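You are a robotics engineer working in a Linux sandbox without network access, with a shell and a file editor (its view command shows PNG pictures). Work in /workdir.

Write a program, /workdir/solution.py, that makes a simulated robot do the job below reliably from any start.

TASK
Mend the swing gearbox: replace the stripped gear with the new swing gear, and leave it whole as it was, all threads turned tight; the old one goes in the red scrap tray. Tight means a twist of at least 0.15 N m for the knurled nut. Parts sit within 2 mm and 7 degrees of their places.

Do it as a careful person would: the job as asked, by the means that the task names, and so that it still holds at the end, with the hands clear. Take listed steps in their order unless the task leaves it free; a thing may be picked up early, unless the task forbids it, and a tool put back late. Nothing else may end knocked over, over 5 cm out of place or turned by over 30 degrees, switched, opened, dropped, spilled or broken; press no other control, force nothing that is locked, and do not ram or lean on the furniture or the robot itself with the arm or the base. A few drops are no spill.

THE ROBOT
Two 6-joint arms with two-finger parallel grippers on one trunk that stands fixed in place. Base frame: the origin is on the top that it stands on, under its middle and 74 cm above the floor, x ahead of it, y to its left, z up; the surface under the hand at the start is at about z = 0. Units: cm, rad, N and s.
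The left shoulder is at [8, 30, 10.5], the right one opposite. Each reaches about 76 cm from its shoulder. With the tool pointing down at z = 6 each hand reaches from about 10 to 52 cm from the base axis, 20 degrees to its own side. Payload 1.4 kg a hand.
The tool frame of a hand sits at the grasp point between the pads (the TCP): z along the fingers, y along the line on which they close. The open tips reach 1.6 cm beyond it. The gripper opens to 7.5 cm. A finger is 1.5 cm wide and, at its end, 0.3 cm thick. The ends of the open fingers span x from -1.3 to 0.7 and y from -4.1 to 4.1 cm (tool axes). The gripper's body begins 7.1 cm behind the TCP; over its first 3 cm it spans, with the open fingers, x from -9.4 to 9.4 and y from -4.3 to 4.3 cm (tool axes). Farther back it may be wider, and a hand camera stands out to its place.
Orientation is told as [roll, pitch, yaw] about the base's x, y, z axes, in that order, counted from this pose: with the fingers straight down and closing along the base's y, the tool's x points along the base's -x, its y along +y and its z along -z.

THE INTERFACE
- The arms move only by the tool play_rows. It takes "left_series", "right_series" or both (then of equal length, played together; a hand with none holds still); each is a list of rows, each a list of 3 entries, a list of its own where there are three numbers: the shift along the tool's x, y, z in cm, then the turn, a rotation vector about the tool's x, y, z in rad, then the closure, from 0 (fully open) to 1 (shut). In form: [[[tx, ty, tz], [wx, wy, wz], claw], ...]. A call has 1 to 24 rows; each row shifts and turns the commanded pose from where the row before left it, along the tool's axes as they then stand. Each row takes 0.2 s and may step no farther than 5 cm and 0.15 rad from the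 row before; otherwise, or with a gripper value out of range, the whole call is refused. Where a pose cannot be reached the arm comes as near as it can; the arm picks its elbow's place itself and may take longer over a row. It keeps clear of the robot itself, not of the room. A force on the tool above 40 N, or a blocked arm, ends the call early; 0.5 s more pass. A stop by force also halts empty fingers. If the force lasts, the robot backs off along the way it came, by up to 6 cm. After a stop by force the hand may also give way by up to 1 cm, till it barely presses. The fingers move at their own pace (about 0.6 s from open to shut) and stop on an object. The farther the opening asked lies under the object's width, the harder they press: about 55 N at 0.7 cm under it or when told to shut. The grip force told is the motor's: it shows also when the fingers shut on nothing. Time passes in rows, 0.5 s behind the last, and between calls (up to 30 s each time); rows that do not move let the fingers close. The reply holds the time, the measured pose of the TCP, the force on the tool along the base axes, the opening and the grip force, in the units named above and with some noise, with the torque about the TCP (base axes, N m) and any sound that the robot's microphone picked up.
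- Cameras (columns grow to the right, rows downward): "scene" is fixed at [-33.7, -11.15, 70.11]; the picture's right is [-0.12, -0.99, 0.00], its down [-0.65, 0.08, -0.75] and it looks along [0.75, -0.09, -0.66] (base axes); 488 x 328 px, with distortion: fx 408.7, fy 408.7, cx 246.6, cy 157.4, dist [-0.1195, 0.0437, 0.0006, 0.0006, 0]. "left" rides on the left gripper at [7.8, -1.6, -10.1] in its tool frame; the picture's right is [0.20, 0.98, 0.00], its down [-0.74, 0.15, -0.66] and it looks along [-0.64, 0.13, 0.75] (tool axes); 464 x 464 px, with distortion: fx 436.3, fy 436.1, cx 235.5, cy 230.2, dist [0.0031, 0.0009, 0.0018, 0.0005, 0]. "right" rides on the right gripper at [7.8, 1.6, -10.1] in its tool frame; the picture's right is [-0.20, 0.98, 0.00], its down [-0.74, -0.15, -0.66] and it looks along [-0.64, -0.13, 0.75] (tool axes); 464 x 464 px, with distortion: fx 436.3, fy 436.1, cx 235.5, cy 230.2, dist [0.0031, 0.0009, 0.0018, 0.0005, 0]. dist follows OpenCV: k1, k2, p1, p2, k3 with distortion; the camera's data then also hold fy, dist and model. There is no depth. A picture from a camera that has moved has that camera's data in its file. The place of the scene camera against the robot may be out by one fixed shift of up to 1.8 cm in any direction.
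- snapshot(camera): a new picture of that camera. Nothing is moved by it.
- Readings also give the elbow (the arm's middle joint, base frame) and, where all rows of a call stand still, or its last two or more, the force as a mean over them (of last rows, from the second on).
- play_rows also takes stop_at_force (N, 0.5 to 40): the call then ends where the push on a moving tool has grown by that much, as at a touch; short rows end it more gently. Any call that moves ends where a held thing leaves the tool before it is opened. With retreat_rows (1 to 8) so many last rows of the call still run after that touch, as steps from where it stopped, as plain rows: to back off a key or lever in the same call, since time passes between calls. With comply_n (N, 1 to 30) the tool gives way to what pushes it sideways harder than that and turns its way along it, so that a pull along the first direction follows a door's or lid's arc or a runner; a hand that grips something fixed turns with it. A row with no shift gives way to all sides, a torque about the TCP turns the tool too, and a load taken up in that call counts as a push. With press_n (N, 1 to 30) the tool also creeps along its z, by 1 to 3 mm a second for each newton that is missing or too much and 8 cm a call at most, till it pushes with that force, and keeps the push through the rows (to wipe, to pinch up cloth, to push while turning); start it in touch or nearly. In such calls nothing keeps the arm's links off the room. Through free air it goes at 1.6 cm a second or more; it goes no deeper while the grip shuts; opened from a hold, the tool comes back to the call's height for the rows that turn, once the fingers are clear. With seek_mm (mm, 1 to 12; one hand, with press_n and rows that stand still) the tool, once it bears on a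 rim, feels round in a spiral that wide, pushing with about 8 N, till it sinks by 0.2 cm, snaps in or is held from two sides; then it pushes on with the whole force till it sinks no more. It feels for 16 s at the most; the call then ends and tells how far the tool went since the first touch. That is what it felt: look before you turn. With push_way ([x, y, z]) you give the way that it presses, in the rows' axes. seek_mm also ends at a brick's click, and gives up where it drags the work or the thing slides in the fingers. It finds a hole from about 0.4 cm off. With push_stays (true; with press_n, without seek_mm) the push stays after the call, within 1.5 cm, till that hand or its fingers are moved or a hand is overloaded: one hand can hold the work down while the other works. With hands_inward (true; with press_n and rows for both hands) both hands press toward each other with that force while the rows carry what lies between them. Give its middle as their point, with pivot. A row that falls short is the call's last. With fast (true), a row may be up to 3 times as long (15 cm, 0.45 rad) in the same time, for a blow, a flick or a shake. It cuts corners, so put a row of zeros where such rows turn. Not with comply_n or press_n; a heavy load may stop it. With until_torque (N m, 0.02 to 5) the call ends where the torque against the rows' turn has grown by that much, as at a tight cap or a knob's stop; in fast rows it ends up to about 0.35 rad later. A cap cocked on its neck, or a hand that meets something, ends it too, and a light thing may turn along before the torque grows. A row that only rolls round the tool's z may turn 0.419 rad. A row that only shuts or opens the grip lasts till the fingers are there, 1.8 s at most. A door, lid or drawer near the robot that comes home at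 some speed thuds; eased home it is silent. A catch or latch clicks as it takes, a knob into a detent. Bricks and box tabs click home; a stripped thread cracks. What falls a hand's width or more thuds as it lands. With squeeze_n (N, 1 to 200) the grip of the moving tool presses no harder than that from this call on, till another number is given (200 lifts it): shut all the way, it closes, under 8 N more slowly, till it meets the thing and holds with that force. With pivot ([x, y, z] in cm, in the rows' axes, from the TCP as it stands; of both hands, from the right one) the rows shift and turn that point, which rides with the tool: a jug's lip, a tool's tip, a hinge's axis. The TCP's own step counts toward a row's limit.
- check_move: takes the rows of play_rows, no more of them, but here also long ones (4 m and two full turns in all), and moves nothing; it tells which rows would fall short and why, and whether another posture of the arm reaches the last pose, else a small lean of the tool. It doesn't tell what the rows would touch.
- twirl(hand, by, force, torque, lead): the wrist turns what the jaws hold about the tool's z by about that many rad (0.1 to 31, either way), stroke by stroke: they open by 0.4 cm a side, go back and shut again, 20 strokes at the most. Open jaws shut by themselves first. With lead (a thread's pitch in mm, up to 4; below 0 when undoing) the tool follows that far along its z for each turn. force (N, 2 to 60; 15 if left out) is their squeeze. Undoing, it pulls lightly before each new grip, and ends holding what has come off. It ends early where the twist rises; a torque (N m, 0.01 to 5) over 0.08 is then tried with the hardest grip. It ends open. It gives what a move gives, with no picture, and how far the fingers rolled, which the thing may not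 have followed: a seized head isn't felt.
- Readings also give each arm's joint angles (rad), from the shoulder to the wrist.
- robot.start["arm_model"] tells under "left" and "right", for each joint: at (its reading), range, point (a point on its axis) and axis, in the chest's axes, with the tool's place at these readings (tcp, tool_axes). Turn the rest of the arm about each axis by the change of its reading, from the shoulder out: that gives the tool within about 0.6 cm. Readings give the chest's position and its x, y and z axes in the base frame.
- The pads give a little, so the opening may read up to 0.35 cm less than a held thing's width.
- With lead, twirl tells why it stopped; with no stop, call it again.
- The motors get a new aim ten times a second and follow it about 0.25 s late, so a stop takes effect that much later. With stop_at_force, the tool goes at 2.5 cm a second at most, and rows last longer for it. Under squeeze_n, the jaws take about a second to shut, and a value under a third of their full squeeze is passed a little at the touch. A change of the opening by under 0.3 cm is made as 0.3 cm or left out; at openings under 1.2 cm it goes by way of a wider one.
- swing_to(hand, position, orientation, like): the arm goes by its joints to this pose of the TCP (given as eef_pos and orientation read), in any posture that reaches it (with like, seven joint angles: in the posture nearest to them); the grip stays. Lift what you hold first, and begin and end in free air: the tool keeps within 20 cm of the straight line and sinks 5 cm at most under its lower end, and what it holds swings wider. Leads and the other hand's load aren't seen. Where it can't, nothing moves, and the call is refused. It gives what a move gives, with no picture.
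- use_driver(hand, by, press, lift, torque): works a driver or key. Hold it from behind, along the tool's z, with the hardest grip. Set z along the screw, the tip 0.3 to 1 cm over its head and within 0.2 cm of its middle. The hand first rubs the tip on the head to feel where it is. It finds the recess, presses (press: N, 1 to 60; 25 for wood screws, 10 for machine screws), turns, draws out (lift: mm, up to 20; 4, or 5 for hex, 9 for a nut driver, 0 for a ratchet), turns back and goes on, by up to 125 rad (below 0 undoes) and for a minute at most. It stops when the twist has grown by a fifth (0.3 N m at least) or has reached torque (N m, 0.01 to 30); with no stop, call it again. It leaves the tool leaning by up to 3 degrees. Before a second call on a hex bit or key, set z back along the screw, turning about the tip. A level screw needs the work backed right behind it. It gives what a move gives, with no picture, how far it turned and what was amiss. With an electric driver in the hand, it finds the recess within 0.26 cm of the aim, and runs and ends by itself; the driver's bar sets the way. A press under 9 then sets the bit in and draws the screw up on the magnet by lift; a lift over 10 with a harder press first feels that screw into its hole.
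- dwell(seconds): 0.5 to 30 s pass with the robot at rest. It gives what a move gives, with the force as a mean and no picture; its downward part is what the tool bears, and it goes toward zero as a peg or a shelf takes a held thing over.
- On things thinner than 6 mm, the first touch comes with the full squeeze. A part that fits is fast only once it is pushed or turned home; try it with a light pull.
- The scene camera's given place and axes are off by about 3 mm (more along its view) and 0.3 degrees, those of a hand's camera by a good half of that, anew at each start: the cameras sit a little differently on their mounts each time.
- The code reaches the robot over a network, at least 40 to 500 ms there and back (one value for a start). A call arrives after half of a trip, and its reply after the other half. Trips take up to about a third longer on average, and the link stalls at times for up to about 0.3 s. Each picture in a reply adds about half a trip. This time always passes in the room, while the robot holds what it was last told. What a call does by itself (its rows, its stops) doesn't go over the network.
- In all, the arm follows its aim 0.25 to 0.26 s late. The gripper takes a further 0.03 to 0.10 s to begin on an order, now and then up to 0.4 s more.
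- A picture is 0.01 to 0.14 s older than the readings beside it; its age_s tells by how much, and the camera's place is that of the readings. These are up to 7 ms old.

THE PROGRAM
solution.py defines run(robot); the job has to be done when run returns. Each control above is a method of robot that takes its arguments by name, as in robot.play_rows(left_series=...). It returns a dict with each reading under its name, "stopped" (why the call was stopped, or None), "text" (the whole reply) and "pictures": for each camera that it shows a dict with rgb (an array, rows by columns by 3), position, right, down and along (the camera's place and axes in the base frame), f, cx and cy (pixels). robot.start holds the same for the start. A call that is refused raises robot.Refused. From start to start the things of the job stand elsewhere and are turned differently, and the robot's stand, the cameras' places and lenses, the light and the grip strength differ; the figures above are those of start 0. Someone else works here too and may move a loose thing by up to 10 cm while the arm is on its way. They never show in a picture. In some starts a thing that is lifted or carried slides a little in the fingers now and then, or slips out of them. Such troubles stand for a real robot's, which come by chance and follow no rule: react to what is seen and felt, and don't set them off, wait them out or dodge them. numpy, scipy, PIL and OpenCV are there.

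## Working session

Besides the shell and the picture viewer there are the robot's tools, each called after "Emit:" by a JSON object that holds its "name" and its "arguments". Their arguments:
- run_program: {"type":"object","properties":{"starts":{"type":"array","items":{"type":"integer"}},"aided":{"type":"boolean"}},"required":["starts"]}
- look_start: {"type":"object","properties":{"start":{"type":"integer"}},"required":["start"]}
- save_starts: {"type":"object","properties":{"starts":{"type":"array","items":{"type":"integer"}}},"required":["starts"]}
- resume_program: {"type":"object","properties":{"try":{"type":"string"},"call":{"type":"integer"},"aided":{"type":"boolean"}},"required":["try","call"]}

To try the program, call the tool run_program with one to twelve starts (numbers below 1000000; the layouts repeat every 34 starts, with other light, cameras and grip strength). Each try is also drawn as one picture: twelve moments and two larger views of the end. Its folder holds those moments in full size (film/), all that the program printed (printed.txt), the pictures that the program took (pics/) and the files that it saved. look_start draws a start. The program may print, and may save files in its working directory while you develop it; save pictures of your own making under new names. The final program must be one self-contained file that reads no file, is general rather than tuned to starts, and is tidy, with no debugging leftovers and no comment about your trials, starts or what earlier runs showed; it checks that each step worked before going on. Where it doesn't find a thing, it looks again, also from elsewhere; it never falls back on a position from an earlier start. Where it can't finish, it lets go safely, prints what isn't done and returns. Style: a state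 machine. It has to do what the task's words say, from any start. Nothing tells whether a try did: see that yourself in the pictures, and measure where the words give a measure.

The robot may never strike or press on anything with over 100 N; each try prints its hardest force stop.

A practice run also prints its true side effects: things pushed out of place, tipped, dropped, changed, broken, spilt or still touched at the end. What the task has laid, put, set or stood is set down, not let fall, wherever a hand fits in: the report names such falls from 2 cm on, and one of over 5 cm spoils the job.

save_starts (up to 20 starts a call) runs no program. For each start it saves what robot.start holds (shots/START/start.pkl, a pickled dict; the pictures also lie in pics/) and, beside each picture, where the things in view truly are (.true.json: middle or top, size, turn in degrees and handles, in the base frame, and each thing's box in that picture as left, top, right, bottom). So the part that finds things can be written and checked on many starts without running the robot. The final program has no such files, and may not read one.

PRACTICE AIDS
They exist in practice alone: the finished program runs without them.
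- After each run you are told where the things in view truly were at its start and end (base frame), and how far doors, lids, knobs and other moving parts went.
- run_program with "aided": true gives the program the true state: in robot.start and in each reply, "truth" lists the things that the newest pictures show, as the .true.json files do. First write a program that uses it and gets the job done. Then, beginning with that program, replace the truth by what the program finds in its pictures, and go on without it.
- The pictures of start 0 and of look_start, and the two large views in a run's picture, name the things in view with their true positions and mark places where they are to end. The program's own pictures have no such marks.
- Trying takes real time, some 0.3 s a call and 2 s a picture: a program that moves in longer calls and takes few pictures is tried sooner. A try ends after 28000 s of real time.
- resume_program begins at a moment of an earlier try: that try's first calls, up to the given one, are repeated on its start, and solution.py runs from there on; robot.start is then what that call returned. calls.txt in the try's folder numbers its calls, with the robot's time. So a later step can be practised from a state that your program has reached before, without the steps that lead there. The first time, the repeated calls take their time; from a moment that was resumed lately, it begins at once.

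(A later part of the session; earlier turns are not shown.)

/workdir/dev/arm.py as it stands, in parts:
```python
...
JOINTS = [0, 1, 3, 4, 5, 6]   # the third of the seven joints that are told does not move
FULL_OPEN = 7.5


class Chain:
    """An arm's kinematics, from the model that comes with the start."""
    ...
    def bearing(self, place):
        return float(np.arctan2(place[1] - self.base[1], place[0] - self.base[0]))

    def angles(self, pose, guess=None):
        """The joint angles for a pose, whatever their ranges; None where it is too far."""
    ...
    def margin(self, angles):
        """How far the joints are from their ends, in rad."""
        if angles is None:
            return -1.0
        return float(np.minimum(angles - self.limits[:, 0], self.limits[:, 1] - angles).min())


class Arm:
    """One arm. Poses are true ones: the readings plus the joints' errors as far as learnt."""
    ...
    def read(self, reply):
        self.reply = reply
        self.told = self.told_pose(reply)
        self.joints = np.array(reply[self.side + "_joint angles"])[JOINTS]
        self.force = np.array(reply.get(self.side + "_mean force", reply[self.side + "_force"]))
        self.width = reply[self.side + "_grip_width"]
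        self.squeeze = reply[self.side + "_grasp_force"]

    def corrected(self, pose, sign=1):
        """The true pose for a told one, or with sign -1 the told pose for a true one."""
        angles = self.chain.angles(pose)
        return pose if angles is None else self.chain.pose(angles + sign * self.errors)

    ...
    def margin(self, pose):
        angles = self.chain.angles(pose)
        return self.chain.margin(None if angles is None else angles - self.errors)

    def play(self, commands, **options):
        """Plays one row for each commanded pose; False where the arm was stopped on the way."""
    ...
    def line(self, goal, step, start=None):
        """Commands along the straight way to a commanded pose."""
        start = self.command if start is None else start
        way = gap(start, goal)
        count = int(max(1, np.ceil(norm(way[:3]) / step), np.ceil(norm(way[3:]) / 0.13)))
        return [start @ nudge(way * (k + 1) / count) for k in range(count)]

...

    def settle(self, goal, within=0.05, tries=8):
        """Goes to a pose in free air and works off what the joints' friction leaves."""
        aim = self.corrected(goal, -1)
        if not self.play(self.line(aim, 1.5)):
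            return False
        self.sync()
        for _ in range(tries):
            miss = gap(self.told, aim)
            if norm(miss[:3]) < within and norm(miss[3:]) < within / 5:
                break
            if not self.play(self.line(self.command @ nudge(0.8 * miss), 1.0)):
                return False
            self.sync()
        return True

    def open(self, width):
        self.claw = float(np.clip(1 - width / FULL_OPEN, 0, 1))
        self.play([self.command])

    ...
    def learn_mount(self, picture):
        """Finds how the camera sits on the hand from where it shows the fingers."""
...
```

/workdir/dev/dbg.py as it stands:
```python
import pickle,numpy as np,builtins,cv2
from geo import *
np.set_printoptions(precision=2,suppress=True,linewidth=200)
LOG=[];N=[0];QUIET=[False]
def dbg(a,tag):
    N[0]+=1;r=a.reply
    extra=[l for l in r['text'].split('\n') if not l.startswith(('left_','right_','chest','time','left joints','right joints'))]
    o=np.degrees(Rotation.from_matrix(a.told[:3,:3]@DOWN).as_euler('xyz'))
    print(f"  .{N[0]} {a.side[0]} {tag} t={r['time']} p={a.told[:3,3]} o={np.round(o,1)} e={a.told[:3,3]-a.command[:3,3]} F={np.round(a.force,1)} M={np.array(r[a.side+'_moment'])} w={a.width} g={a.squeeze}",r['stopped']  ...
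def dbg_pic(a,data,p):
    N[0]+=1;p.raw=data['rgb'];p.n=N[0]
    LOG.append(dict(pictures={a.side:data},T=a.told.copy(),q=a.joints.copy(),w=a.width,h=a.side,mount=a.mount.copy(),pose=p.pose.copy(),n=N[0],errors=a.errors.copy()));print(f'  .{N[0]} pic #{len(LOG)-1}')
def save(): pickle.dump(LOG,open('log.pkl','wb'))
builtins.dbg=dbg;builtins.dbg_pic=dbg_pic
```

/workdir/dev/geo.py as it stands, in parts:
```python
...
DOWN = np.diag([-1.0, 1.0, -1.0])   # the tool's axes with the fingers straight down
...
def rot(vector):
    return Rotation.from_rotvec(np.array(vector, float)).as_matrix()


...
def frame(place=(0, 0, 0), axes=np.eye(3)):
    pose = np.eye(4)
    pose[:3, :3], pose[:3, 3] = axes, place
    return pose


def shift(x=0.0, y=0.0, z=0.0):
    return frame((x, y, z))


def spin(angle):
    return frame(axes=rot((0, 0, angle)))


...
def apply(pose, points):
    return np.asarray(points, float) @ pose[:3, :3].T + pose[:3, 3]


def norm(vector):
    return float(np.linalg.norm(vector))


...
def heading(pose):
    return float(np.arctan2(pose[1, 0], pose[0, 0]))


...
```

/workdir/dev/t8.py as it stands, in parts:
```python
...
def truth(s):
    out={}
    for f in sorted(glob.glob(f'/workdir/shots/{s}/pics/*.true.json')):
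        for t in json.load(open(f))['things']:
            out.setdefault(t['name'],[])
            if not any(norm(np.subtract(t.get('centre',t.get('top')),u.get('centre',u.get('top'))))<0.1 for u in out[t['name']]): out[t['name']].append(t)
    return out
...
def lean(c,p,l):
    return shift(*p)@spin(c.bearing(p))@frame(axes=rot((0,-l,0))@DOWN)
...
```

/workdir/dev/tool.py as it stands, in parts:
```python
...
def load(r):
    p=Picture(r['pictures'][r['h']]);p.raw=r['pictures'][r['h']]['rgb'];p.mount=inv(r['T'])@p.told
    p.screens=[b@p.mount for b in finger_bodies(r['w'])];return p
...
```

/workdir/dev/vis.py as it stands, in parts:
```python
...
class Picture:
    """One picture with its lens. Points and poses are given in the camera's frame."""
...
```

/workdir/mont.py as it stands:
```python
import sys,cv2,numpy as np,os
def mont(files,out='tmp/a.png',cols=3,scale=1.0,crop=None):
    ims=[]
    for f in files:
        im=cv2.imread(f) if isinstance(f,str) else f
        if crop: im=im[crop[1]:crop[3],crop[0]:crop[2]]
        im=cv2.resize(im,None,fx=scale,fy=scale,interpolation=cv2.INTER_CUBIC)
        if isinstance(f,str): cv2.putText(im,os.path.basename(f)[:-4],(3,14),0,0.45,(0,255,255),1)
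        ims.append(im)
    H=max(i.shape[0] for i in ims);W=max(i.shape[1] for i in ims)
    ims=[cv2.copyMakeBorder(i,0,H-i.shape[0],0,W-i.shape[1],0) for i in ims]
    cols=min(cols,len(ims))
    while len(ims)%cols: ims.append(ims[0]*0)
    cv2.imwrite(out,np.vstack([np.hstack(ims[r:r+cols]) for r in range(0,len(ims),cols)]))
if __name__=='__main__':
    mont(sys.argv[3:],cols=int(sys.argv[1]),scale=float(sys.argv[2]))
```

```bash
cd /workdir && python3 mont.py 4 0.8 $(for s in 0 1 2 3 4 5 6 7 8 9 10 11 12 13 14 15; do echo shots/$s/pics/000_scene.png; done) && cp tmp/a.png tmp/b.png && python3 mont.py 4 0.8 $(for s in 16 17 18 19 20 21 22 23 24 25 26 27 28 29 30 31 32 33; do echo shots/$s/pics/000_scene.png; done); cd dev; python3 t8.py; cat ../shots/0/pics/000_scene.true.json | head -c 3000
```

```text
 0 G( 29.1,-16.4, -57) | l r=51.8  0.0 0.5 new r 27 l0.0 red r 76 l9.0 | r r=26.8  4.2 4.2 new r 37 l0.0 red r 47 l0.1
 1 G( 21.9, 20.5,-122) | l r=18.5  4.2 4.2 new r 24 l0.0 red r 45 l0.1 | r r=52.9  0.0 0.0 new r 76 l9.0 red r 31 l0.0
 2 G( 26.0,-14.8, -64) | l r=49.1  0.0 2.0 new r 27 l0.0 red r 76 l9.0 | r r=25.1  4.2 4.2 new r 41 l0.0 red r 49 l0.2
 3 G( 36.6, 16.7,-106) | l r=33.4  4.2 4.2 new r 51 l0.3 red r 30 l0.0 | r r=55.8  0.0 0.0 new r 86 l9.0 red r 36 l0.0
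 4 G( 19.2, 15.9,-119) | l r=19.3  4.2 4.2 new r 31 l0.0 red r 48 l0.2 | r r=47.7  2.5 0.0 new r 76 l9.0 red r 35 l0.0
 5 G( 20.7, -2.2, -36) | l r=35.3  4.2 4.2 new r 25 l0.0 red r 61 l0.6 | r r=31.5  4.2 4.2 new r 57 l0.5 red r 22 l0.0
 6 G( 38.9, 27.5, 167) | l r=33.0  4.2 4.2 new r 51 l0.3 red r 32 l0.0 | r r=66.3  0.0 0.0 new r 85 l9.0 red r 37 l0.0
 7 G( 32.1, -3.9, -29) | l r=42.8  0.0 4.2 new r 19 l0.0 red r 65 l0.8 | r r=36.9  4.2 4.2 new r 44 l0.0 red r 45 l0.1
 8 G( 27.2,-18.7,  -9) | l r=53.1  0.0 0.0 new r 28 l0.0 red r 76 l9.0 | r r=24.0  4.2 4.2 new r 38 l0.0 red r 49 l0.2
 9 G( 19.0, -7.1, -68) | l r=39.4  1.0 4.2 new r 17 l0.0 red r 65 l0.8 | r r=26.3  4.2 4.2 new r 45 l0.1 red r 44 l0.0
10 G( 37.4, 27.5,-158) | l r=31.5  4.2 4.2 new r 54 l0.4 red r 31 l0.0 | r r=65.5  0.0 0.0 new r 85 l9.0 red r 35 l0.0
11 G( 18.8,  6.4, -86) | l r=26.8  4.2 4.2 new r 28 l0.0 red r 58 l0.5 | r r=38.6  4.2 1.5 new r 63 l0.8 red r 27 l0.0
12 G( 29.2,-13.5, -22) | l r=49.3  0.0 1.0 new r 25 l0.0 red r 75 l9.0 | r r=28.4  4.2 4.2 new r 42 l0.0 red r 48 l0.2
13 G( 32.3,-18.1, -16) | l r=54.8  0.0 0.0 new r 30 l0.0 red r 72 l9.0 | r r=28.9  4.2 4.2 new r 40 l0.0 red r 46 l0.1
14 G( 30.3, 21.7,-137) | l r=25.7  4.2 4.2 new r 51 l0.3 red r 32 l0.0 | r r=57.2  0.0 0.0 new r 85 l9.0 red r 36 l0.0
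15 G( 24.9,-18.5, -86) | l r=52.0  0.0 0.5 new r 29 l0.0 red r 72 l1.1 | r r=22.1  4.2 4.2 new r 37 l0.0 red r 47 l0.1
16 G( 38.1, 20.3,-172) | l r=33.6  4.2 4.2 new r 50 l0.2 red r 32 l0.0 | r r=59.6  0.0 0.0 new r 84 l9.0 red r 39 l0.0
17 G( 31.0, -5.3, -53) | l r=43.2  0.0 4.2 new r 18 l0.0 red r 65 l0.8 | r r=35.1  4.2 4.2 new r 45 l0.1 red r 42 l0.0
18 G( 20.8,-10.7, -76) | l r=43.3  0.0 4.2 new r 34 l0.0 red r 68 l1.0 | r r=24.3  4.2 4.2 new r 55 l0.4 red r 27 l0.0
19 G( 27.6, -5.8, -35) | l r=41.8  0.0 4.2 new r 20 l0.0 red r 64 l0.8 | r r=32.4  4.2 4.2 new r 45 l0.1 red r 43 l0.0
20 G( 36.6, 18.5,-137) | l r=32.7  4.2 4.2 new r 50 l0.2 red r 32 l0.0 | r r=57.4  0.0 0.0 new r 84 l9.0 red r 36 l0.0
21 G( 29.0,-15.5, -47) | l r=51.0  0.0 1.0 new r 25 l0.0 red r 75 l9.0 | r r=27.1  4.2 4.2 new r 39 l0.0 red r 47 l0.1
22 G( 14.5, 11.4, -87) | l r=20.5  4.2 4.2 new r 21 l0.0 red r 51 l0.3 | r r=42.2  4.2 0.0 new r 66 l0.9 red r 28 l0.0
23 G( 31.2,-12.9, -65) | l r=49.7  0.0 1.5 new r 22 l0.0 red r 72 l1.1 | r r=30.5  4.2 4.2 new r 39 l0.0 red r 43 l0.0
24 G( 27.1, 19.1,-100) | l r=23.8  4.2 4.2 new r 25 l0.0 red r 46 l0.1 | r r=53.5  0.0 0.0 new r 73 l9.0 red r 31 l0.0
25 G( 20.5, -9.4, -76) | l r=42.0  0.0 4.2 new r 31 l0.0 red r 69 l1.0 | r r=25.2  4.2 4.2 new r 51 l0.3 red r 29 l0.0
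26 G( 30.4,-17.2, -28) | l r=53.1  0.0 0.0 new r 30 l0.0 red r 74 l9.0 | r r=27.6  4.2 4.2 new r 37 l0.0 red r 48 l0.2
27 G( 20.2, -7.2,-111) | l r=39.8  1.5 4.2 new r 31 l0.0 red r 66 l0.9 | r r=26.8  4.2 4.2 new r 52 l0.3 red r 26 l0.0
28 G( 38.4, 21.2,-161) | l r=33.5  4.2 4.2 new r 51 l0.3 red r 32 l0.0 | r r=60.6  0.0 0.0 new r 83 l9.0 red r 37 l0.0
29 G( 21.9, -1.9, -53) | l r=35.6  3.5 4.2 new r 17 l0.0 red r 65 l0.8 | r r=32.3  4.2 4.2 new r 45 l0.1 red r 45 l0.1
30 G( 32.0, 21.1,-115) | l r=27.4  4.2 4.2 new r 51 l0.3 red r 31 l0.0 | r r=57.3  0.0 0.0 new r 85 l9.0 red r 35 l0.0
31 G( 17.7,  8.0,-117) | l r=24.9  4.2 4.2 new r 22 l0.0 red r 51 l0.3 | r r=39.7  4.2 1.0 new r 63 l0.7 red r 27 l0.0
32 G( 24.0, 18.7,-128) | l r=21.2  4.2 4.2 new r 30 l0.0 red r 50 l0.2 | r r=52.0  0.5 0.0 new r 78 l9.0 red r 35 l0.0
33 G( 20.6, 19.2, -81) | l r=18.2  4.2 4.2 new r 23 l0.0 red r 41 l0.0 | r r=51.3  0.5 0.0 new r 73 l9.0 red r 28 l0.0
{'swing gear case', 'gearbox leaflet', 'red scrap tray', 'new swing gear', 'scrap', 'gearbox cover', 'worm wheel', 'knurled nut', 'blue spares tray'}
{"time_s": 0.0, "things": [{"name": "swing gear case", "centre": [31.4, -14.9, 3.8], "size": [17.0, 15.0, 7.6], "yaw": -57.0, "tilt": 0, "foot_top_z": [0.0, 7.6], "box": [185, 165, 282, 238]}, {"name": "new swing gear", "centre": [17.6, 5.2, 1.5], "size": [4.4, 4.4, 2.2], "yaw": -41.0, "tilt": 0, "foot_top_z": [0.4, 2.6], "box": [131, 246, 154, 266]}, {"name": "worm wheel", "centre": [28.3, -15.3, 5.6], "size": [3.4, 3.4, 5.2], "yaw": -57.0, "tilt": 0, "foot_top_z": [3.0, 8.2], "box": [232, 183, 239, 192]}, {"name": "gearbox cover", "centre": [29.1, -16.5, 6.5], "size": [12.8, 5.6, 2.1], "yaw": -57.0, "tilt": 0, "foot_top_z": [5.4, 7.5], "box": [217, 173, 264, 207]}, {"name": "knurled nut",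 "centre": [26.0, -11.8, 7.0], "size": [2.3, 2.2, 1.4], "yaw": -57.0, "tilt": 0, "foot_top_z": [6.3, 7.7], "box": [214, 191, 226, 202]}, {"name": "knurled nut", "centre": [32.1, -21.2, 7.0], "size": [2.3, 2.2, 1.4], "yaw": -57.0, "tilt": 0, "foot_top_z": [6.3, 7.7], "box": [255, 168, 265, 178]}, {"name": "scrap", "top": [52.8, -29.3, 0.4], "size": [12.4, 11.4], "yaw": -10.0}, {"name": "red scrap tray", "centre": [52.8, -29.3, 1.2], "size": [13.0, 12.0, 2.4], "yaw": -10.0, "tilt": 0, "foot_top_z": [0.0, 2.4], "box": [255, 118, 300, 154]}, {"name": "gearbox leaflet", "centre": [54.9, 7.1, 13.3], "size": [42.0, 19.3, 26.5], "yaw": -39.0, "tilt": 0, "foot_top_z": [0.0, 26.5], "box": [37, 20, 217, 208]}, {"name": "blue spares tray", "centre": [17.6, 5.2, 0.6], "size": [13.0, 12.0, 1.2], "yaw": -41.0, "tilt": 0, "foot_top_z": [0.0, 1.2], "box": [120, 223, 183, 284]}]}
```

View /workdir/tmp/b.png

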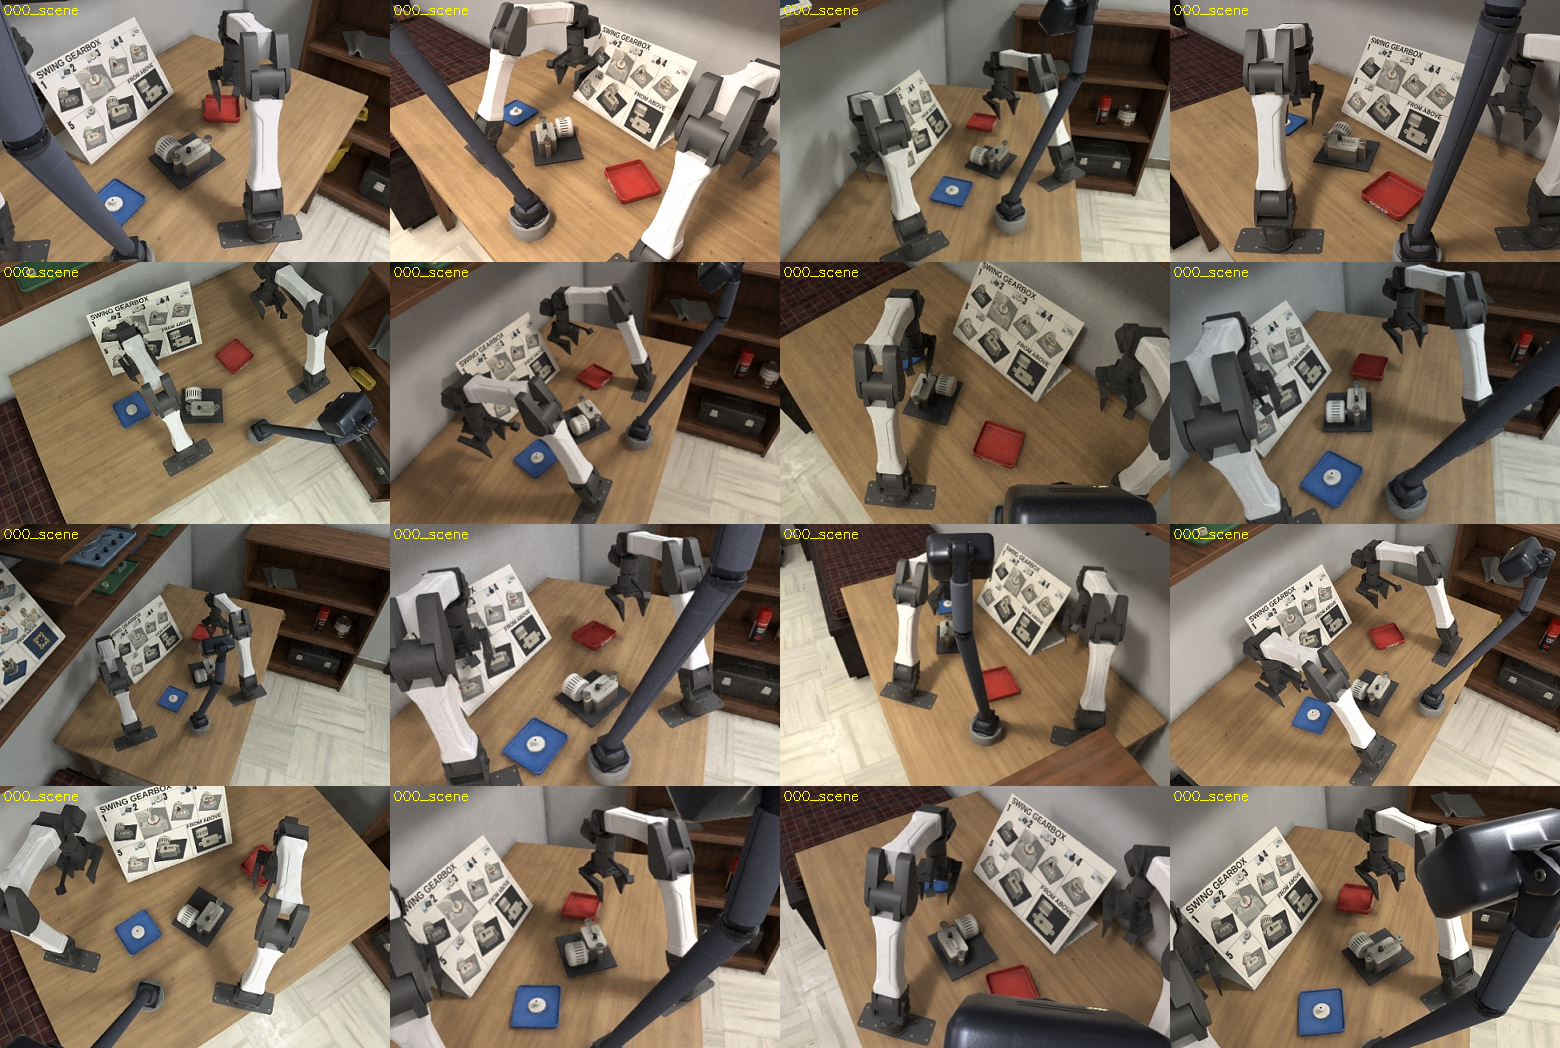

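View /workdir/tmp/a.png

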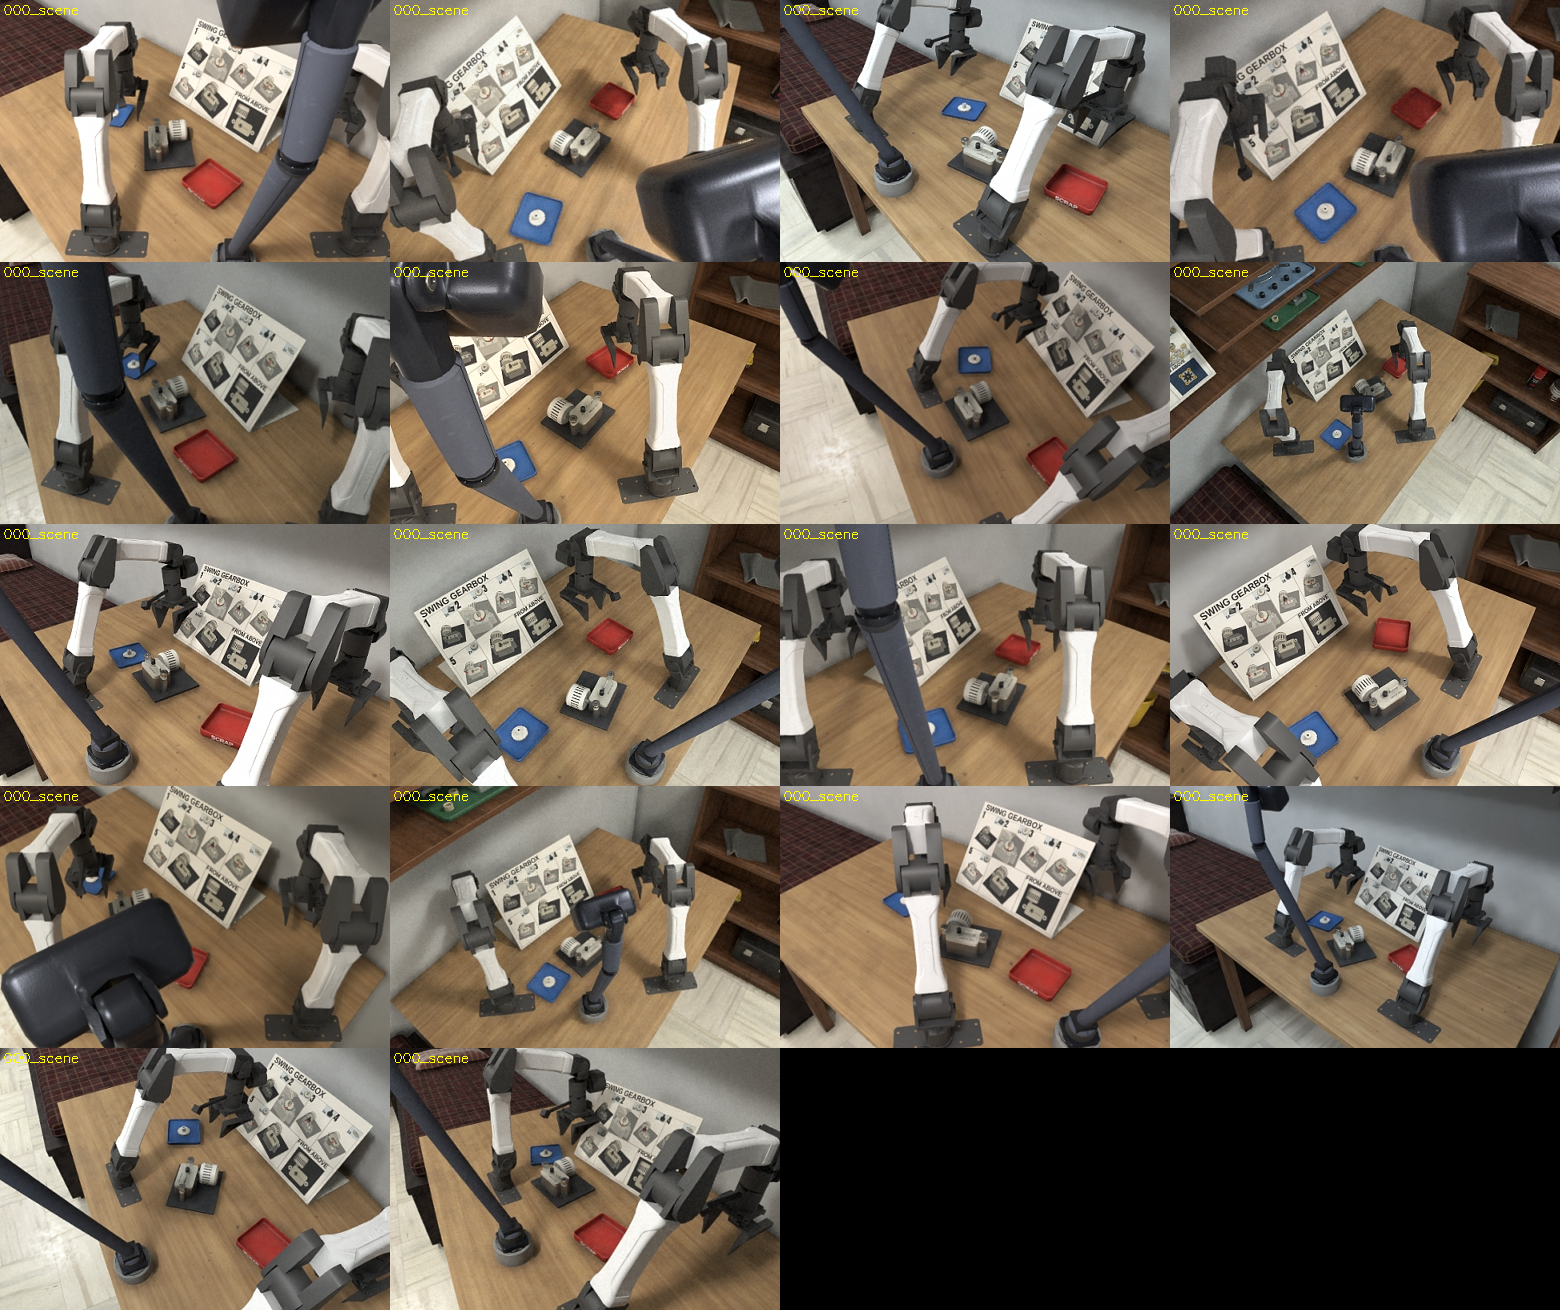

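```bash
cd /workdir
cd dev && cat > t14.py <<'EOF'
from t8 import *
for s in range(34):
    t=truth(s);c=t['swing gear case'][0];out=f'{s:2d}'
    for n in ('swing gear case','blue spares tray','red scrap tray'):
        if n not in t: out+=' | none';continue
        p=np.array(t[n][0]['centre'][:2]);out+=' | '+n[:4]
        for sg in(1,-1):
            d=p-[6,30*sg];out+=' r%3.0f b%4.0f'%(norm(d),-sg*np.degrees(np.arctan2(d[1],d[0])))
    print(out)
st=pickle.load(open('/workdir/shots/0/start.pkl','rb'));ch=Chain(st,'left');print(ch.limits,ch.home);np.set_printoptions(precision=2);print(ch.points,ch.axes)
for l in(-0.3,-0.15,0,0.15,0.3,0.5):
    print(l,[(r,max([z for z in range(0,40) if ch.margin(ch.angles(lean(ch,(6+r,30,z),l)))>0.05],default=-1),min([z for z in range(0,40) if ch.margin(ch.angles(lean(ch,(6+r,30,z),l)))>0.05],default=-1)) for r in(8,12,16,20,25,30,35)])
EOF
python3 t14.py
```

```text
 0 | swin r 52 b  61 r 30 b  31 | blue r 27 b  65 r 37 b  72 | red  r 76 b  52 r 47 b   1
 1 | swin r 21 b  31 r 52 b  70 | blue r 24 b -34 r 76 b  75 | red  r 45 b  60 r 31 b  43
 2 | swin r 49 b  63 r 28 b  36 | blue r 27 b  54 r 41 b  67 | red  r 76 b  50 r 49 b   3
 3 | swin r 36 b  23 r 57 b  54 | blue r 51 b -10 r 86 b  54 | red  r 30 b  63 r 36 b  68
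 4 | swin r 22 b  45 r 47 b  71 | blue r 31 b -21 r 76 b  68 | red  r 48 b  55 r 35 b  36
 5 | swin r 34 b  61 r 34 b  62 | blue r 25 b  18 r 57 b  65 | red  r 61 b  69 r 22 b   9
 6 | swin r 33 b   9 r 64 b  59 | blue r 51 b -10 r 85 b  54 | red  r 32 b  58 r 37 b  63
 7 | swin r 42 b  49 r 40 b  46 | blue r 19 b  64 r 44 b  79 | red  r 65 b  48 r 45 b  15
 8 | swin r 51 b  65 r 26 b  33 | blue r 28 b  61 r 38 b  70 | red  r 76 b  50 r 49 b   2
 9 | swin r 39 b  67 r 29 b  57 | blue r 17 b  68 r 45 b  82 | red  r 65 b  49 r 44 b  15
10 | swin r 33 b   9 r 64 b  59 | blue r 54 b  -7 r 85 b  51 | red  r 31 b  64 r 35 b  67
11 | swin r 28 b  56 r 40 b  67 | blue r 28 b   7 r 63 b  64 | red  r 58 b  63 r 27 b  18
12 | swin r 48 b  59 r 31 b  38 | blue r 25 b  56 r 42 b  71 | red  r 75 b  50 r 48 b   2
13 | swin r 53 b  59 r 31 b  28 | blue r 30 b  55 r 40 b  65 | red  r 72 b  51 r 46 b   5
14 | swin r 28 b  21 r 56 b  62 | blue r 51 b  -9 r 85 b  53 | red  r 32 b  60 r 36 b  64
15 | swin r 53 b  66 r 25 b  28 | blue r 29 b  62 r 37 b  69 | red  r 72 b  50 r 47 b   6
16 | swin r 35 b  21 r 58 b  56 | blue r 50 b -10 r 84 b  54 | red  r 32 b  55 r 39 b  62
17 | swin r 43 b  51 r 38 b  44 | blue r 18 b  61 r 45 b  79 | red  r 65 b  51 r 42 b  12
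18 | swin r 44 b  66 r 27 b  49 | blue r 34 b  25 r 55 b  56 | red  r 68 b  67 r 27 b  -7
19 | swin r 41 b  55 r 35 b  49 | blue r 20 b  56 r 45 b  76 | red  r 64 b  50 r 43 b  15
20 | swin r 35 b  23 r 57 b  55 | blue r 50 b  -8 r 84 b  53 | red  r 32 b  59 r 36 b  63
21 | swin r 50 b  60 r 30 b  33 | blue r 25 b  63 r 39 b  73 | red  r 75 b  51 r 47 b   3
22 | swin r 22 b  59 r 43 b  75 | blue r 21 b  -8 r 66 b  72 | red  r 51 b  62 r 28 b  33
23 | swin r 50 b  56 r 33 b  33 | blue r 22 b  77 r 39 b  83 | red  r 72 b  54 r 43 b   3
24 | swin r 26 b  26 r 54 b  64 | blue r 25 b -20 r 73 b  71 | red  r 46 b  60 r 31 b  40
25 | swin r 42 b  66 r 27 b  51 | blue r 31 b  32 r 51 b  59 | red  r 69 b  65 r 29 b  -5
26 | swin r 52 b  60 r 30 b  31 | blue r 30 b  61 r 37 b  67 | red  r 74 b  49 r 48 b   5
27 | swin r 42 b  66 r 28 b  52 | blue r 31 b  31 r 52 b  59 | red  r 66 b  67 r 26 b  -2
28 | swin r 35 b  19 r 59 b  56 | blue r 51 b  -8 r 83 b  53 | red  r 32 b  57 r 37 b  62
29 | swin r 35 b  59 r 35 b  59 | blue r 17 b  66 r 45 b  81 | red  r 65 b  48 r 45 b  15
30 | swin r 30 b  20 r 57 b  60 | blue r 51 b  -9 r 85 b  53 | red  r 31 b  64 r 35 b  67
31 | swin r 27 b  59 r 39 b  69 | blue r 22 b   2 r 63 b  70 | red  r 51 b  63 r 27 b  33
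32 | swin r 24 b  33 r 51 b  67 | blue r 30 b -25 r 78 b  69 | red  r 50 b  54 r 35 b  34
33 | swin r 20 b  31 r 53 b  71 | blue r 23 b -27 r 73 b  74 | red  r 41 b  65 r 28 b  53
[[-2.6  3. ]
 [-1.5  2.1]
 [ 0.   3.1]
 [-1.5  1.5]
 [ 0.   3.1]
 [-2.1  2.1]] [-0.   0.4  1.3  1.4  1.6  0. ]
[[ 6.   29.98  6.41]
 [ 8.   29.98 10.5 ]
 [19.37 29.99 34.33]
 [44.57 30.   35.43]
 [48.37 30.01 27.95]
 [44.35 30.   24.5 ]] [[ 0.    0.   -1.  ]
 [-0.    1.    0.  ]
 [-0.    1.    0.  ]
 [-0.    1.    0.  ]
 [ 1.    0.   -0.02]
 [ 0.02 -0.    1.  ]]
-0.3 [(8, 10, 0), (12, 11, 0), (16, 11, 0), (20, 11, 0), (25, 9, 0), (30, 7, 0), (35, 3, 0)]
-0.15 [(8, 11, 0), (12, 12, 0), (16, 13, 0), (20, 13, 0), (25, 13, 0), (30, 11, 0), (35, 8, 0)]
0 [(8, 12, 0), (12, 14, 0), (16, 15, 0), (20, 16, 0), (25, 16, 0), (30, 15, 0), (35, 13, 0)]
0.15 [(8, 13, 0), (12, 16, 0), (16, 18, 0), (20, 19, 0), (25, 20, 0), (30, 19, 0), (35, 18, 0)]
0.3 [(8, 15, 0), (12, 18, 0), (16, 21, 0), (20, 22, 0), (25, 23, 0), (30, 23, 0), (35, 22, 0)]
0.5 [(8, 17, 0), (12, 22, 0), (16, 25, 0), (20, 27, 0), (25, 28, 0), (30, 29, 0), (35, 28, 0)]
```

```bash
cd /workdir && python3 - <<'EOF'
import re
s=open('dev/arm.py').read()
s=s.replace('''    def settle(self, goal''','''    def facing(self, place, roll=0.0, lean=0.0):
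        """A tool pose: rolled against its bearing, with the fingers leaning away from the arm's foot."""
        return shift(*place) @ spin(self.chain.bearing(place)) @ frame(axes=rot((0, -lean, 0)) @ rot((0, 0, roll)) @ DOWN)

    def stance(self, pose):
        """The roll and the lean of a tool pose."""
        axes = rot((0, 0, -self.chain.bearing(pose[:3, 3]))) @ pose[:3, :3] @ DOWN
        lean = np.arctan2(-axes[0, 2], axes[2, 2])
        return heading(frame(axes=rot((0, lean, 0)) @ axes)), lean

    def reachable(self, place, roll=0.0, lean=0.0):
        """The pose at this place that leans no more than the arm needs to get there, or None."""
        for more in np.arange(lean, 0.9, 0.04):
            pose = self.facing(place, roll, more)
            if self.margin(pose) > 0.06:
                return pose
        return None

    def travel(self, goal, height):
        """Goes up to a height, across at that height, and down to the goal."""
        start = self.corrected(self.command)
        ends = [start[:3, 3], goal[:3, 3]]
        corners = [ends[0]] + [np.r_[end[:2], max(end[2], height)] for end in ends] + [ends[1]]
        stances = np.repeat([self.stance(start), self.stance(goal)], 2, axis=0)
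        commands = [self.command]
        for leg in range(3):
            way, turn = corners[leg + 1] - corners[leg], stances[leg + 1] - stances[leg]
            count = int(np.ceil(max(norm(way) / 2.4, norm(turn) / 0.12) - 0.1))
            for share in np.arange(1, count + 1) / max(count, 1):
                place = corners[leg] + share * way
                outward = place[:2] - self.chain.base
                place[:2] = self.chain.base + outward * max(1.0, NEAREST / norm(outward))
                pose = self.reachable(place, *(stances[leg] + share * turn))
                if pose is not None:
                    commands += self.line(self.corrected(pose, -1), 3.0, commands[-1])
        commands += self.line(self.corrected(goal, -1), 3.0, commands[-1])
        return self.play(commands[1:])

    def settle(self, goal''')
s=s.replace('FULL_OPEN = 7.5\n','FULL_OPEN = 7.5\nNEAREST = 13.0   # how near its own foot a hand may travel\n')
open('dev/arm.py','w').write(s)
EOF
cat > solution.py <<'EOF'
import sys,os;sys.path.insert(0,'/workdir/dev')
from exp import *
from t8 import truth
import dbg as D,builtins,time
def run(robot):
  S=int(os.getcwd().split('start')[-1]);t=truth(S%34);c=t['swing gear case'][0];t0=time.time()
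  G=shift(*c['centre'][:2])@spin(np.radians(c['yaw']))@shift(0,-2.8)
  def q(a,tag):
    r=a.reply
    if r['stopped'] or 'out of reach' in r['text']: print(a.side,r['stopped'],r['text'][-200:])
  builtins.dbg=q
  def look(a,tag):
    a.look();LOG[-1]['tag']=tag
  try:
    arms=[Arm(robot,s,robot.start) for s in('left','right')]
    for a in arms:
        a.mount,s=a.learn_mount(Picture(robot.start['pictures'][a.side]));print(a.side,'mount %.2f'%s,a.mount[:3,3]-a.told_mount[:3,3])
    def post(a,b):
        b=np.radians(b)*(-1 if a.side=='left' else 1);return a.facing(np.r_[a.chain.base+19*np.array([np.cos(b),np.sin(b)]),18],0,0.15)
    for a in arms:
        a.travel(post(a,0),0)
        for b in(75,50,25,0,-25): a.travel(post(a,b),0);look(a,'survey')
    LOG.append(dict(scene=robot.snapshot(camera='scene')['pictures']['scene'],start=robot.start,tag='scene'))
    a=min(arms,key=lambda a:norm(G[:2,3]-a.chain.base))
    def short(p,by,z,roll=0):
        b=a.chain.bearing(p)+roll;return a.reachable(np.r_[np.array(p[:2])-by*np.array([np.cos(b),np.sin(b)]),z],roll)
    C=apply(G,[0,2.8,0])
    a.travel(short(C,9,15),15);look(a,'box')
    a.open(3.3)
    for x in(5.6,-5.6):
        for roll in(-1.8,-0.9,0,0.9,1.8)[::1 if x>0 else -1]:
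            a.travel(a.reachable(apply(G,[x,0,11]),roll),11.5);look(a,'nut')
    a.travel(a.facing(apply(G,[0,0,12.5]),0,0.35),12.5);look(a,'lean')
    a.open(7.5)
    for roll in(1.2,-1.2): a.travel(short(C,9,13,roll),13);look(a,'side')
    for n in('blue spares tray','red scrap tray'):
        a.travel(short(t[n][0]['centre'],6,12.5),12.5);look(a,n[:3])
    print('time',a.reply['time'],'real',time.time()-t0)
  finally: pickle.dump(LOG,open('log.pkl','wb'))
EOF
sed -i "s/;print(f'  .{N\[0\]} pic #{len(LOG)-1}')//" dev/dbg.py
```

```text
(no output)
```

Emit:
{"name": "run_program", "arguments": {"starts": [37,41,43]}}

```text
start 37: the program ran to its end; ended at 85 s after 58 calls; force stops 0; side effects: none; picture: runs/019_start37/film.png
truly, at the start (base frame, cm): swing gear case middle [39.3, 15.9, 3.8], turned -106.0 degrees; new swing gear middle [56.2, 39.3, 1.5], turned -118.0 degrees; worm wheel middle [37.0, 18.0, 5.6], turned -106.0 degrees; gearbox cover middle [36.6, 16.7, 6.5], turned -106.0 degrees; knurled nut middle [38.2, 22.0, 7.0], turned -106.0 degrees; knurled nut middle [35.1, 11.3, 7.0], turned -106.0 degrees; scrap top [19.7, 3.2, 0.4], turned -132.0 degrees; blue spares tray middle [56.2, 39.3, 0.6], turned -118.0 degrees; red scrap tray middle [19.7, 3.2, 1.2], turned -132.0 degrees; gearbox leaflet middle [56.5, -1.9, 13.3], turned -137.0 degrees
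truly, at the end (base frame, cm): swing gear case middle [39.3, 15.9, 3.8], turned -106.0 degrees; new swing gear middle [56.2, 39.3, 1.5], turned -118.0 degrees; worm wheel middle [37.0, 18.0, 5.6], turned -106.0 degrees; gearbox cover middle [36.6, 16.7, 6.5], turned -106.0 degrees; knurled nut middle [38.2, 22.0, 7.0], turned -106.0 degrees; knurled nut middle [35.1, 11.3, 7.0], turned -106.0 degrees; scrap top [19.7, 3.2, 0.4], turned -132.0 degrees; red scrap tray middle [19.7, 3.2, 1.2], turned -132.0 degrees; gearbox leaflet middle [56.5, -1.9, 13.3], turned -137.0 degrees
left mount 0.92 [0.2 0.2 0.1]
right mount 0.93 [-0.2  0.  -0.1]
time 85.1 real 39.73588156700134

start 41: the program ran to its end; ended at 85 s after 58 calls; force stops 0; side effects: none; picture: runs/019_start41/film.png
truly, at the start (base frame, cm): swing gear case middle [33.5, -1.5, 3.8], turned -29.0 degrees; new swing gear middle [14.4, 13.0, 1.5], turned -60.0 degrees; worm wheel middle [30.9, -3.3, 5.6], turned -29.0 degrees; gearbox cover middle [32.2, -3.9, 6.5], turned -29.0 degrees; knurled nut middle [27.3, -1.2, 7.0], turned -29.0 degrees; knurled nut middle [37.1, -6.6, 7.0], turned -29.0 degrees; scrap top [49.3, -18.7, 0.4], turned -45.0 degrees; red scrap tray middle [49.3, -18.7, 1.2], turned -45.0 degrees; gearbox leaflet middle [50.0, 16.7, 13.3], turned -52.0 degrees; blue spares tray middle [14.4, 13.0, 0.6], turned -60.0 degrees
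truly, at the end (base frame, cm): swing gear case middle [33.5, -1.5, 3.8], turned -29.0 degrees; new swing gear middle [14.4, 13.0, 1.5], turned -60.0 degrees; worm wheel middle [30.9, -3.3, 5.6], turned -29.0 degrees; gearbox cover middle [32.2, -3.9, 6.5], turned -29.0 degrees; knurled nut middle [27.3, -1.2, 7.0], turned -29.0 degrees; knurled nut middle [37.1, -6.6, 7.0], turned -29.0 degrees; scrap top [49.3, -18.7, 0.4], turned -45.0 degrees; red scrap tray middle [49.3, -18.7, 1.2], turned -45.0 degrees; blue spares tray middle [14.4, 13.0, 0.6], turned -60.0 degrees; gearbox leaflet middle [50.0, 16.7, 13.3], turned -52.0 degrees
left mount 0.68 [-0.   0.   0.1]
right mount 0.76 [-0.3  0.2  0.1]
time 84.5 real 40.663156270980835

start 43: the program ran to its end; ended at 85 s after 57 calls; force stops 0; side effects: none; picture: runs/019_start43/film.png
truly, at the start (base frame, cm): swing gear case middle [21.6, -6.1, 3.8], turned -68.0 degrees; new swing gear middle [12.5, 14.1, 1.5], turned -55.0 degrees; worm wheel middle [18.5, -5.9, 5.6], turned -68.0 degrees; gearbox cover middle [19.0, -7.2, 6.5], turned -68.0 degrees; knurled nut middle [17.0, -2.0, 7.0], turned -68.0 degrees; knurled nut middle [21.1, -12.4, 7.0], turned -68.0 degrees; scrap top [48.4, -19.0, 0.4], turned -67.0 degrees; red scrap tray middle [48.4, -19.0, 1.2], turned -67.0 degrees; gearbox leaflet middle [49.2, 18.1, 13.3], turned -53.0 degrees; blue spares tray middle [12.5, 14.1, 0.6], turned -55.0 degrees
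truly, at the end (base frame, cm): swing gear case middle [21.6, -6.1, 3.8], turned -68.0 degrees; new swing gear middle [12.5, 14.1, 1.5], turned -55.0 degrees; worm wheel middle [18.5, -5.9, 5.6], turned -68.0 degrees; gearbox cover middle [19.0, -7.2, 6.5], turned -68.0 degrees; knurled nut middle [17.0, -2.0, 7.0], turned -68.0 degrees; knurled nut middle [21.1, -12.4, 7.0], turned -68.0 degrees; scrap top [48.4, -19.0, 0.4], turned -67.0 degrees; red scrap tray middle [48.4, -19.0, 1.2], turned -67.0 degrees; blue spares tray middle [12.5, 14.1, 0.6], turned -55.0 degrees; gearbox leaflet middle [49.2, 18.1, 13.3], turned -53.0 degrees
left mount 0.91 [-0.1 -0.1  0. ]
right mount 0.79 [-0.1  0.1  0.1]
time 84.7 real 41.502310037612915
```

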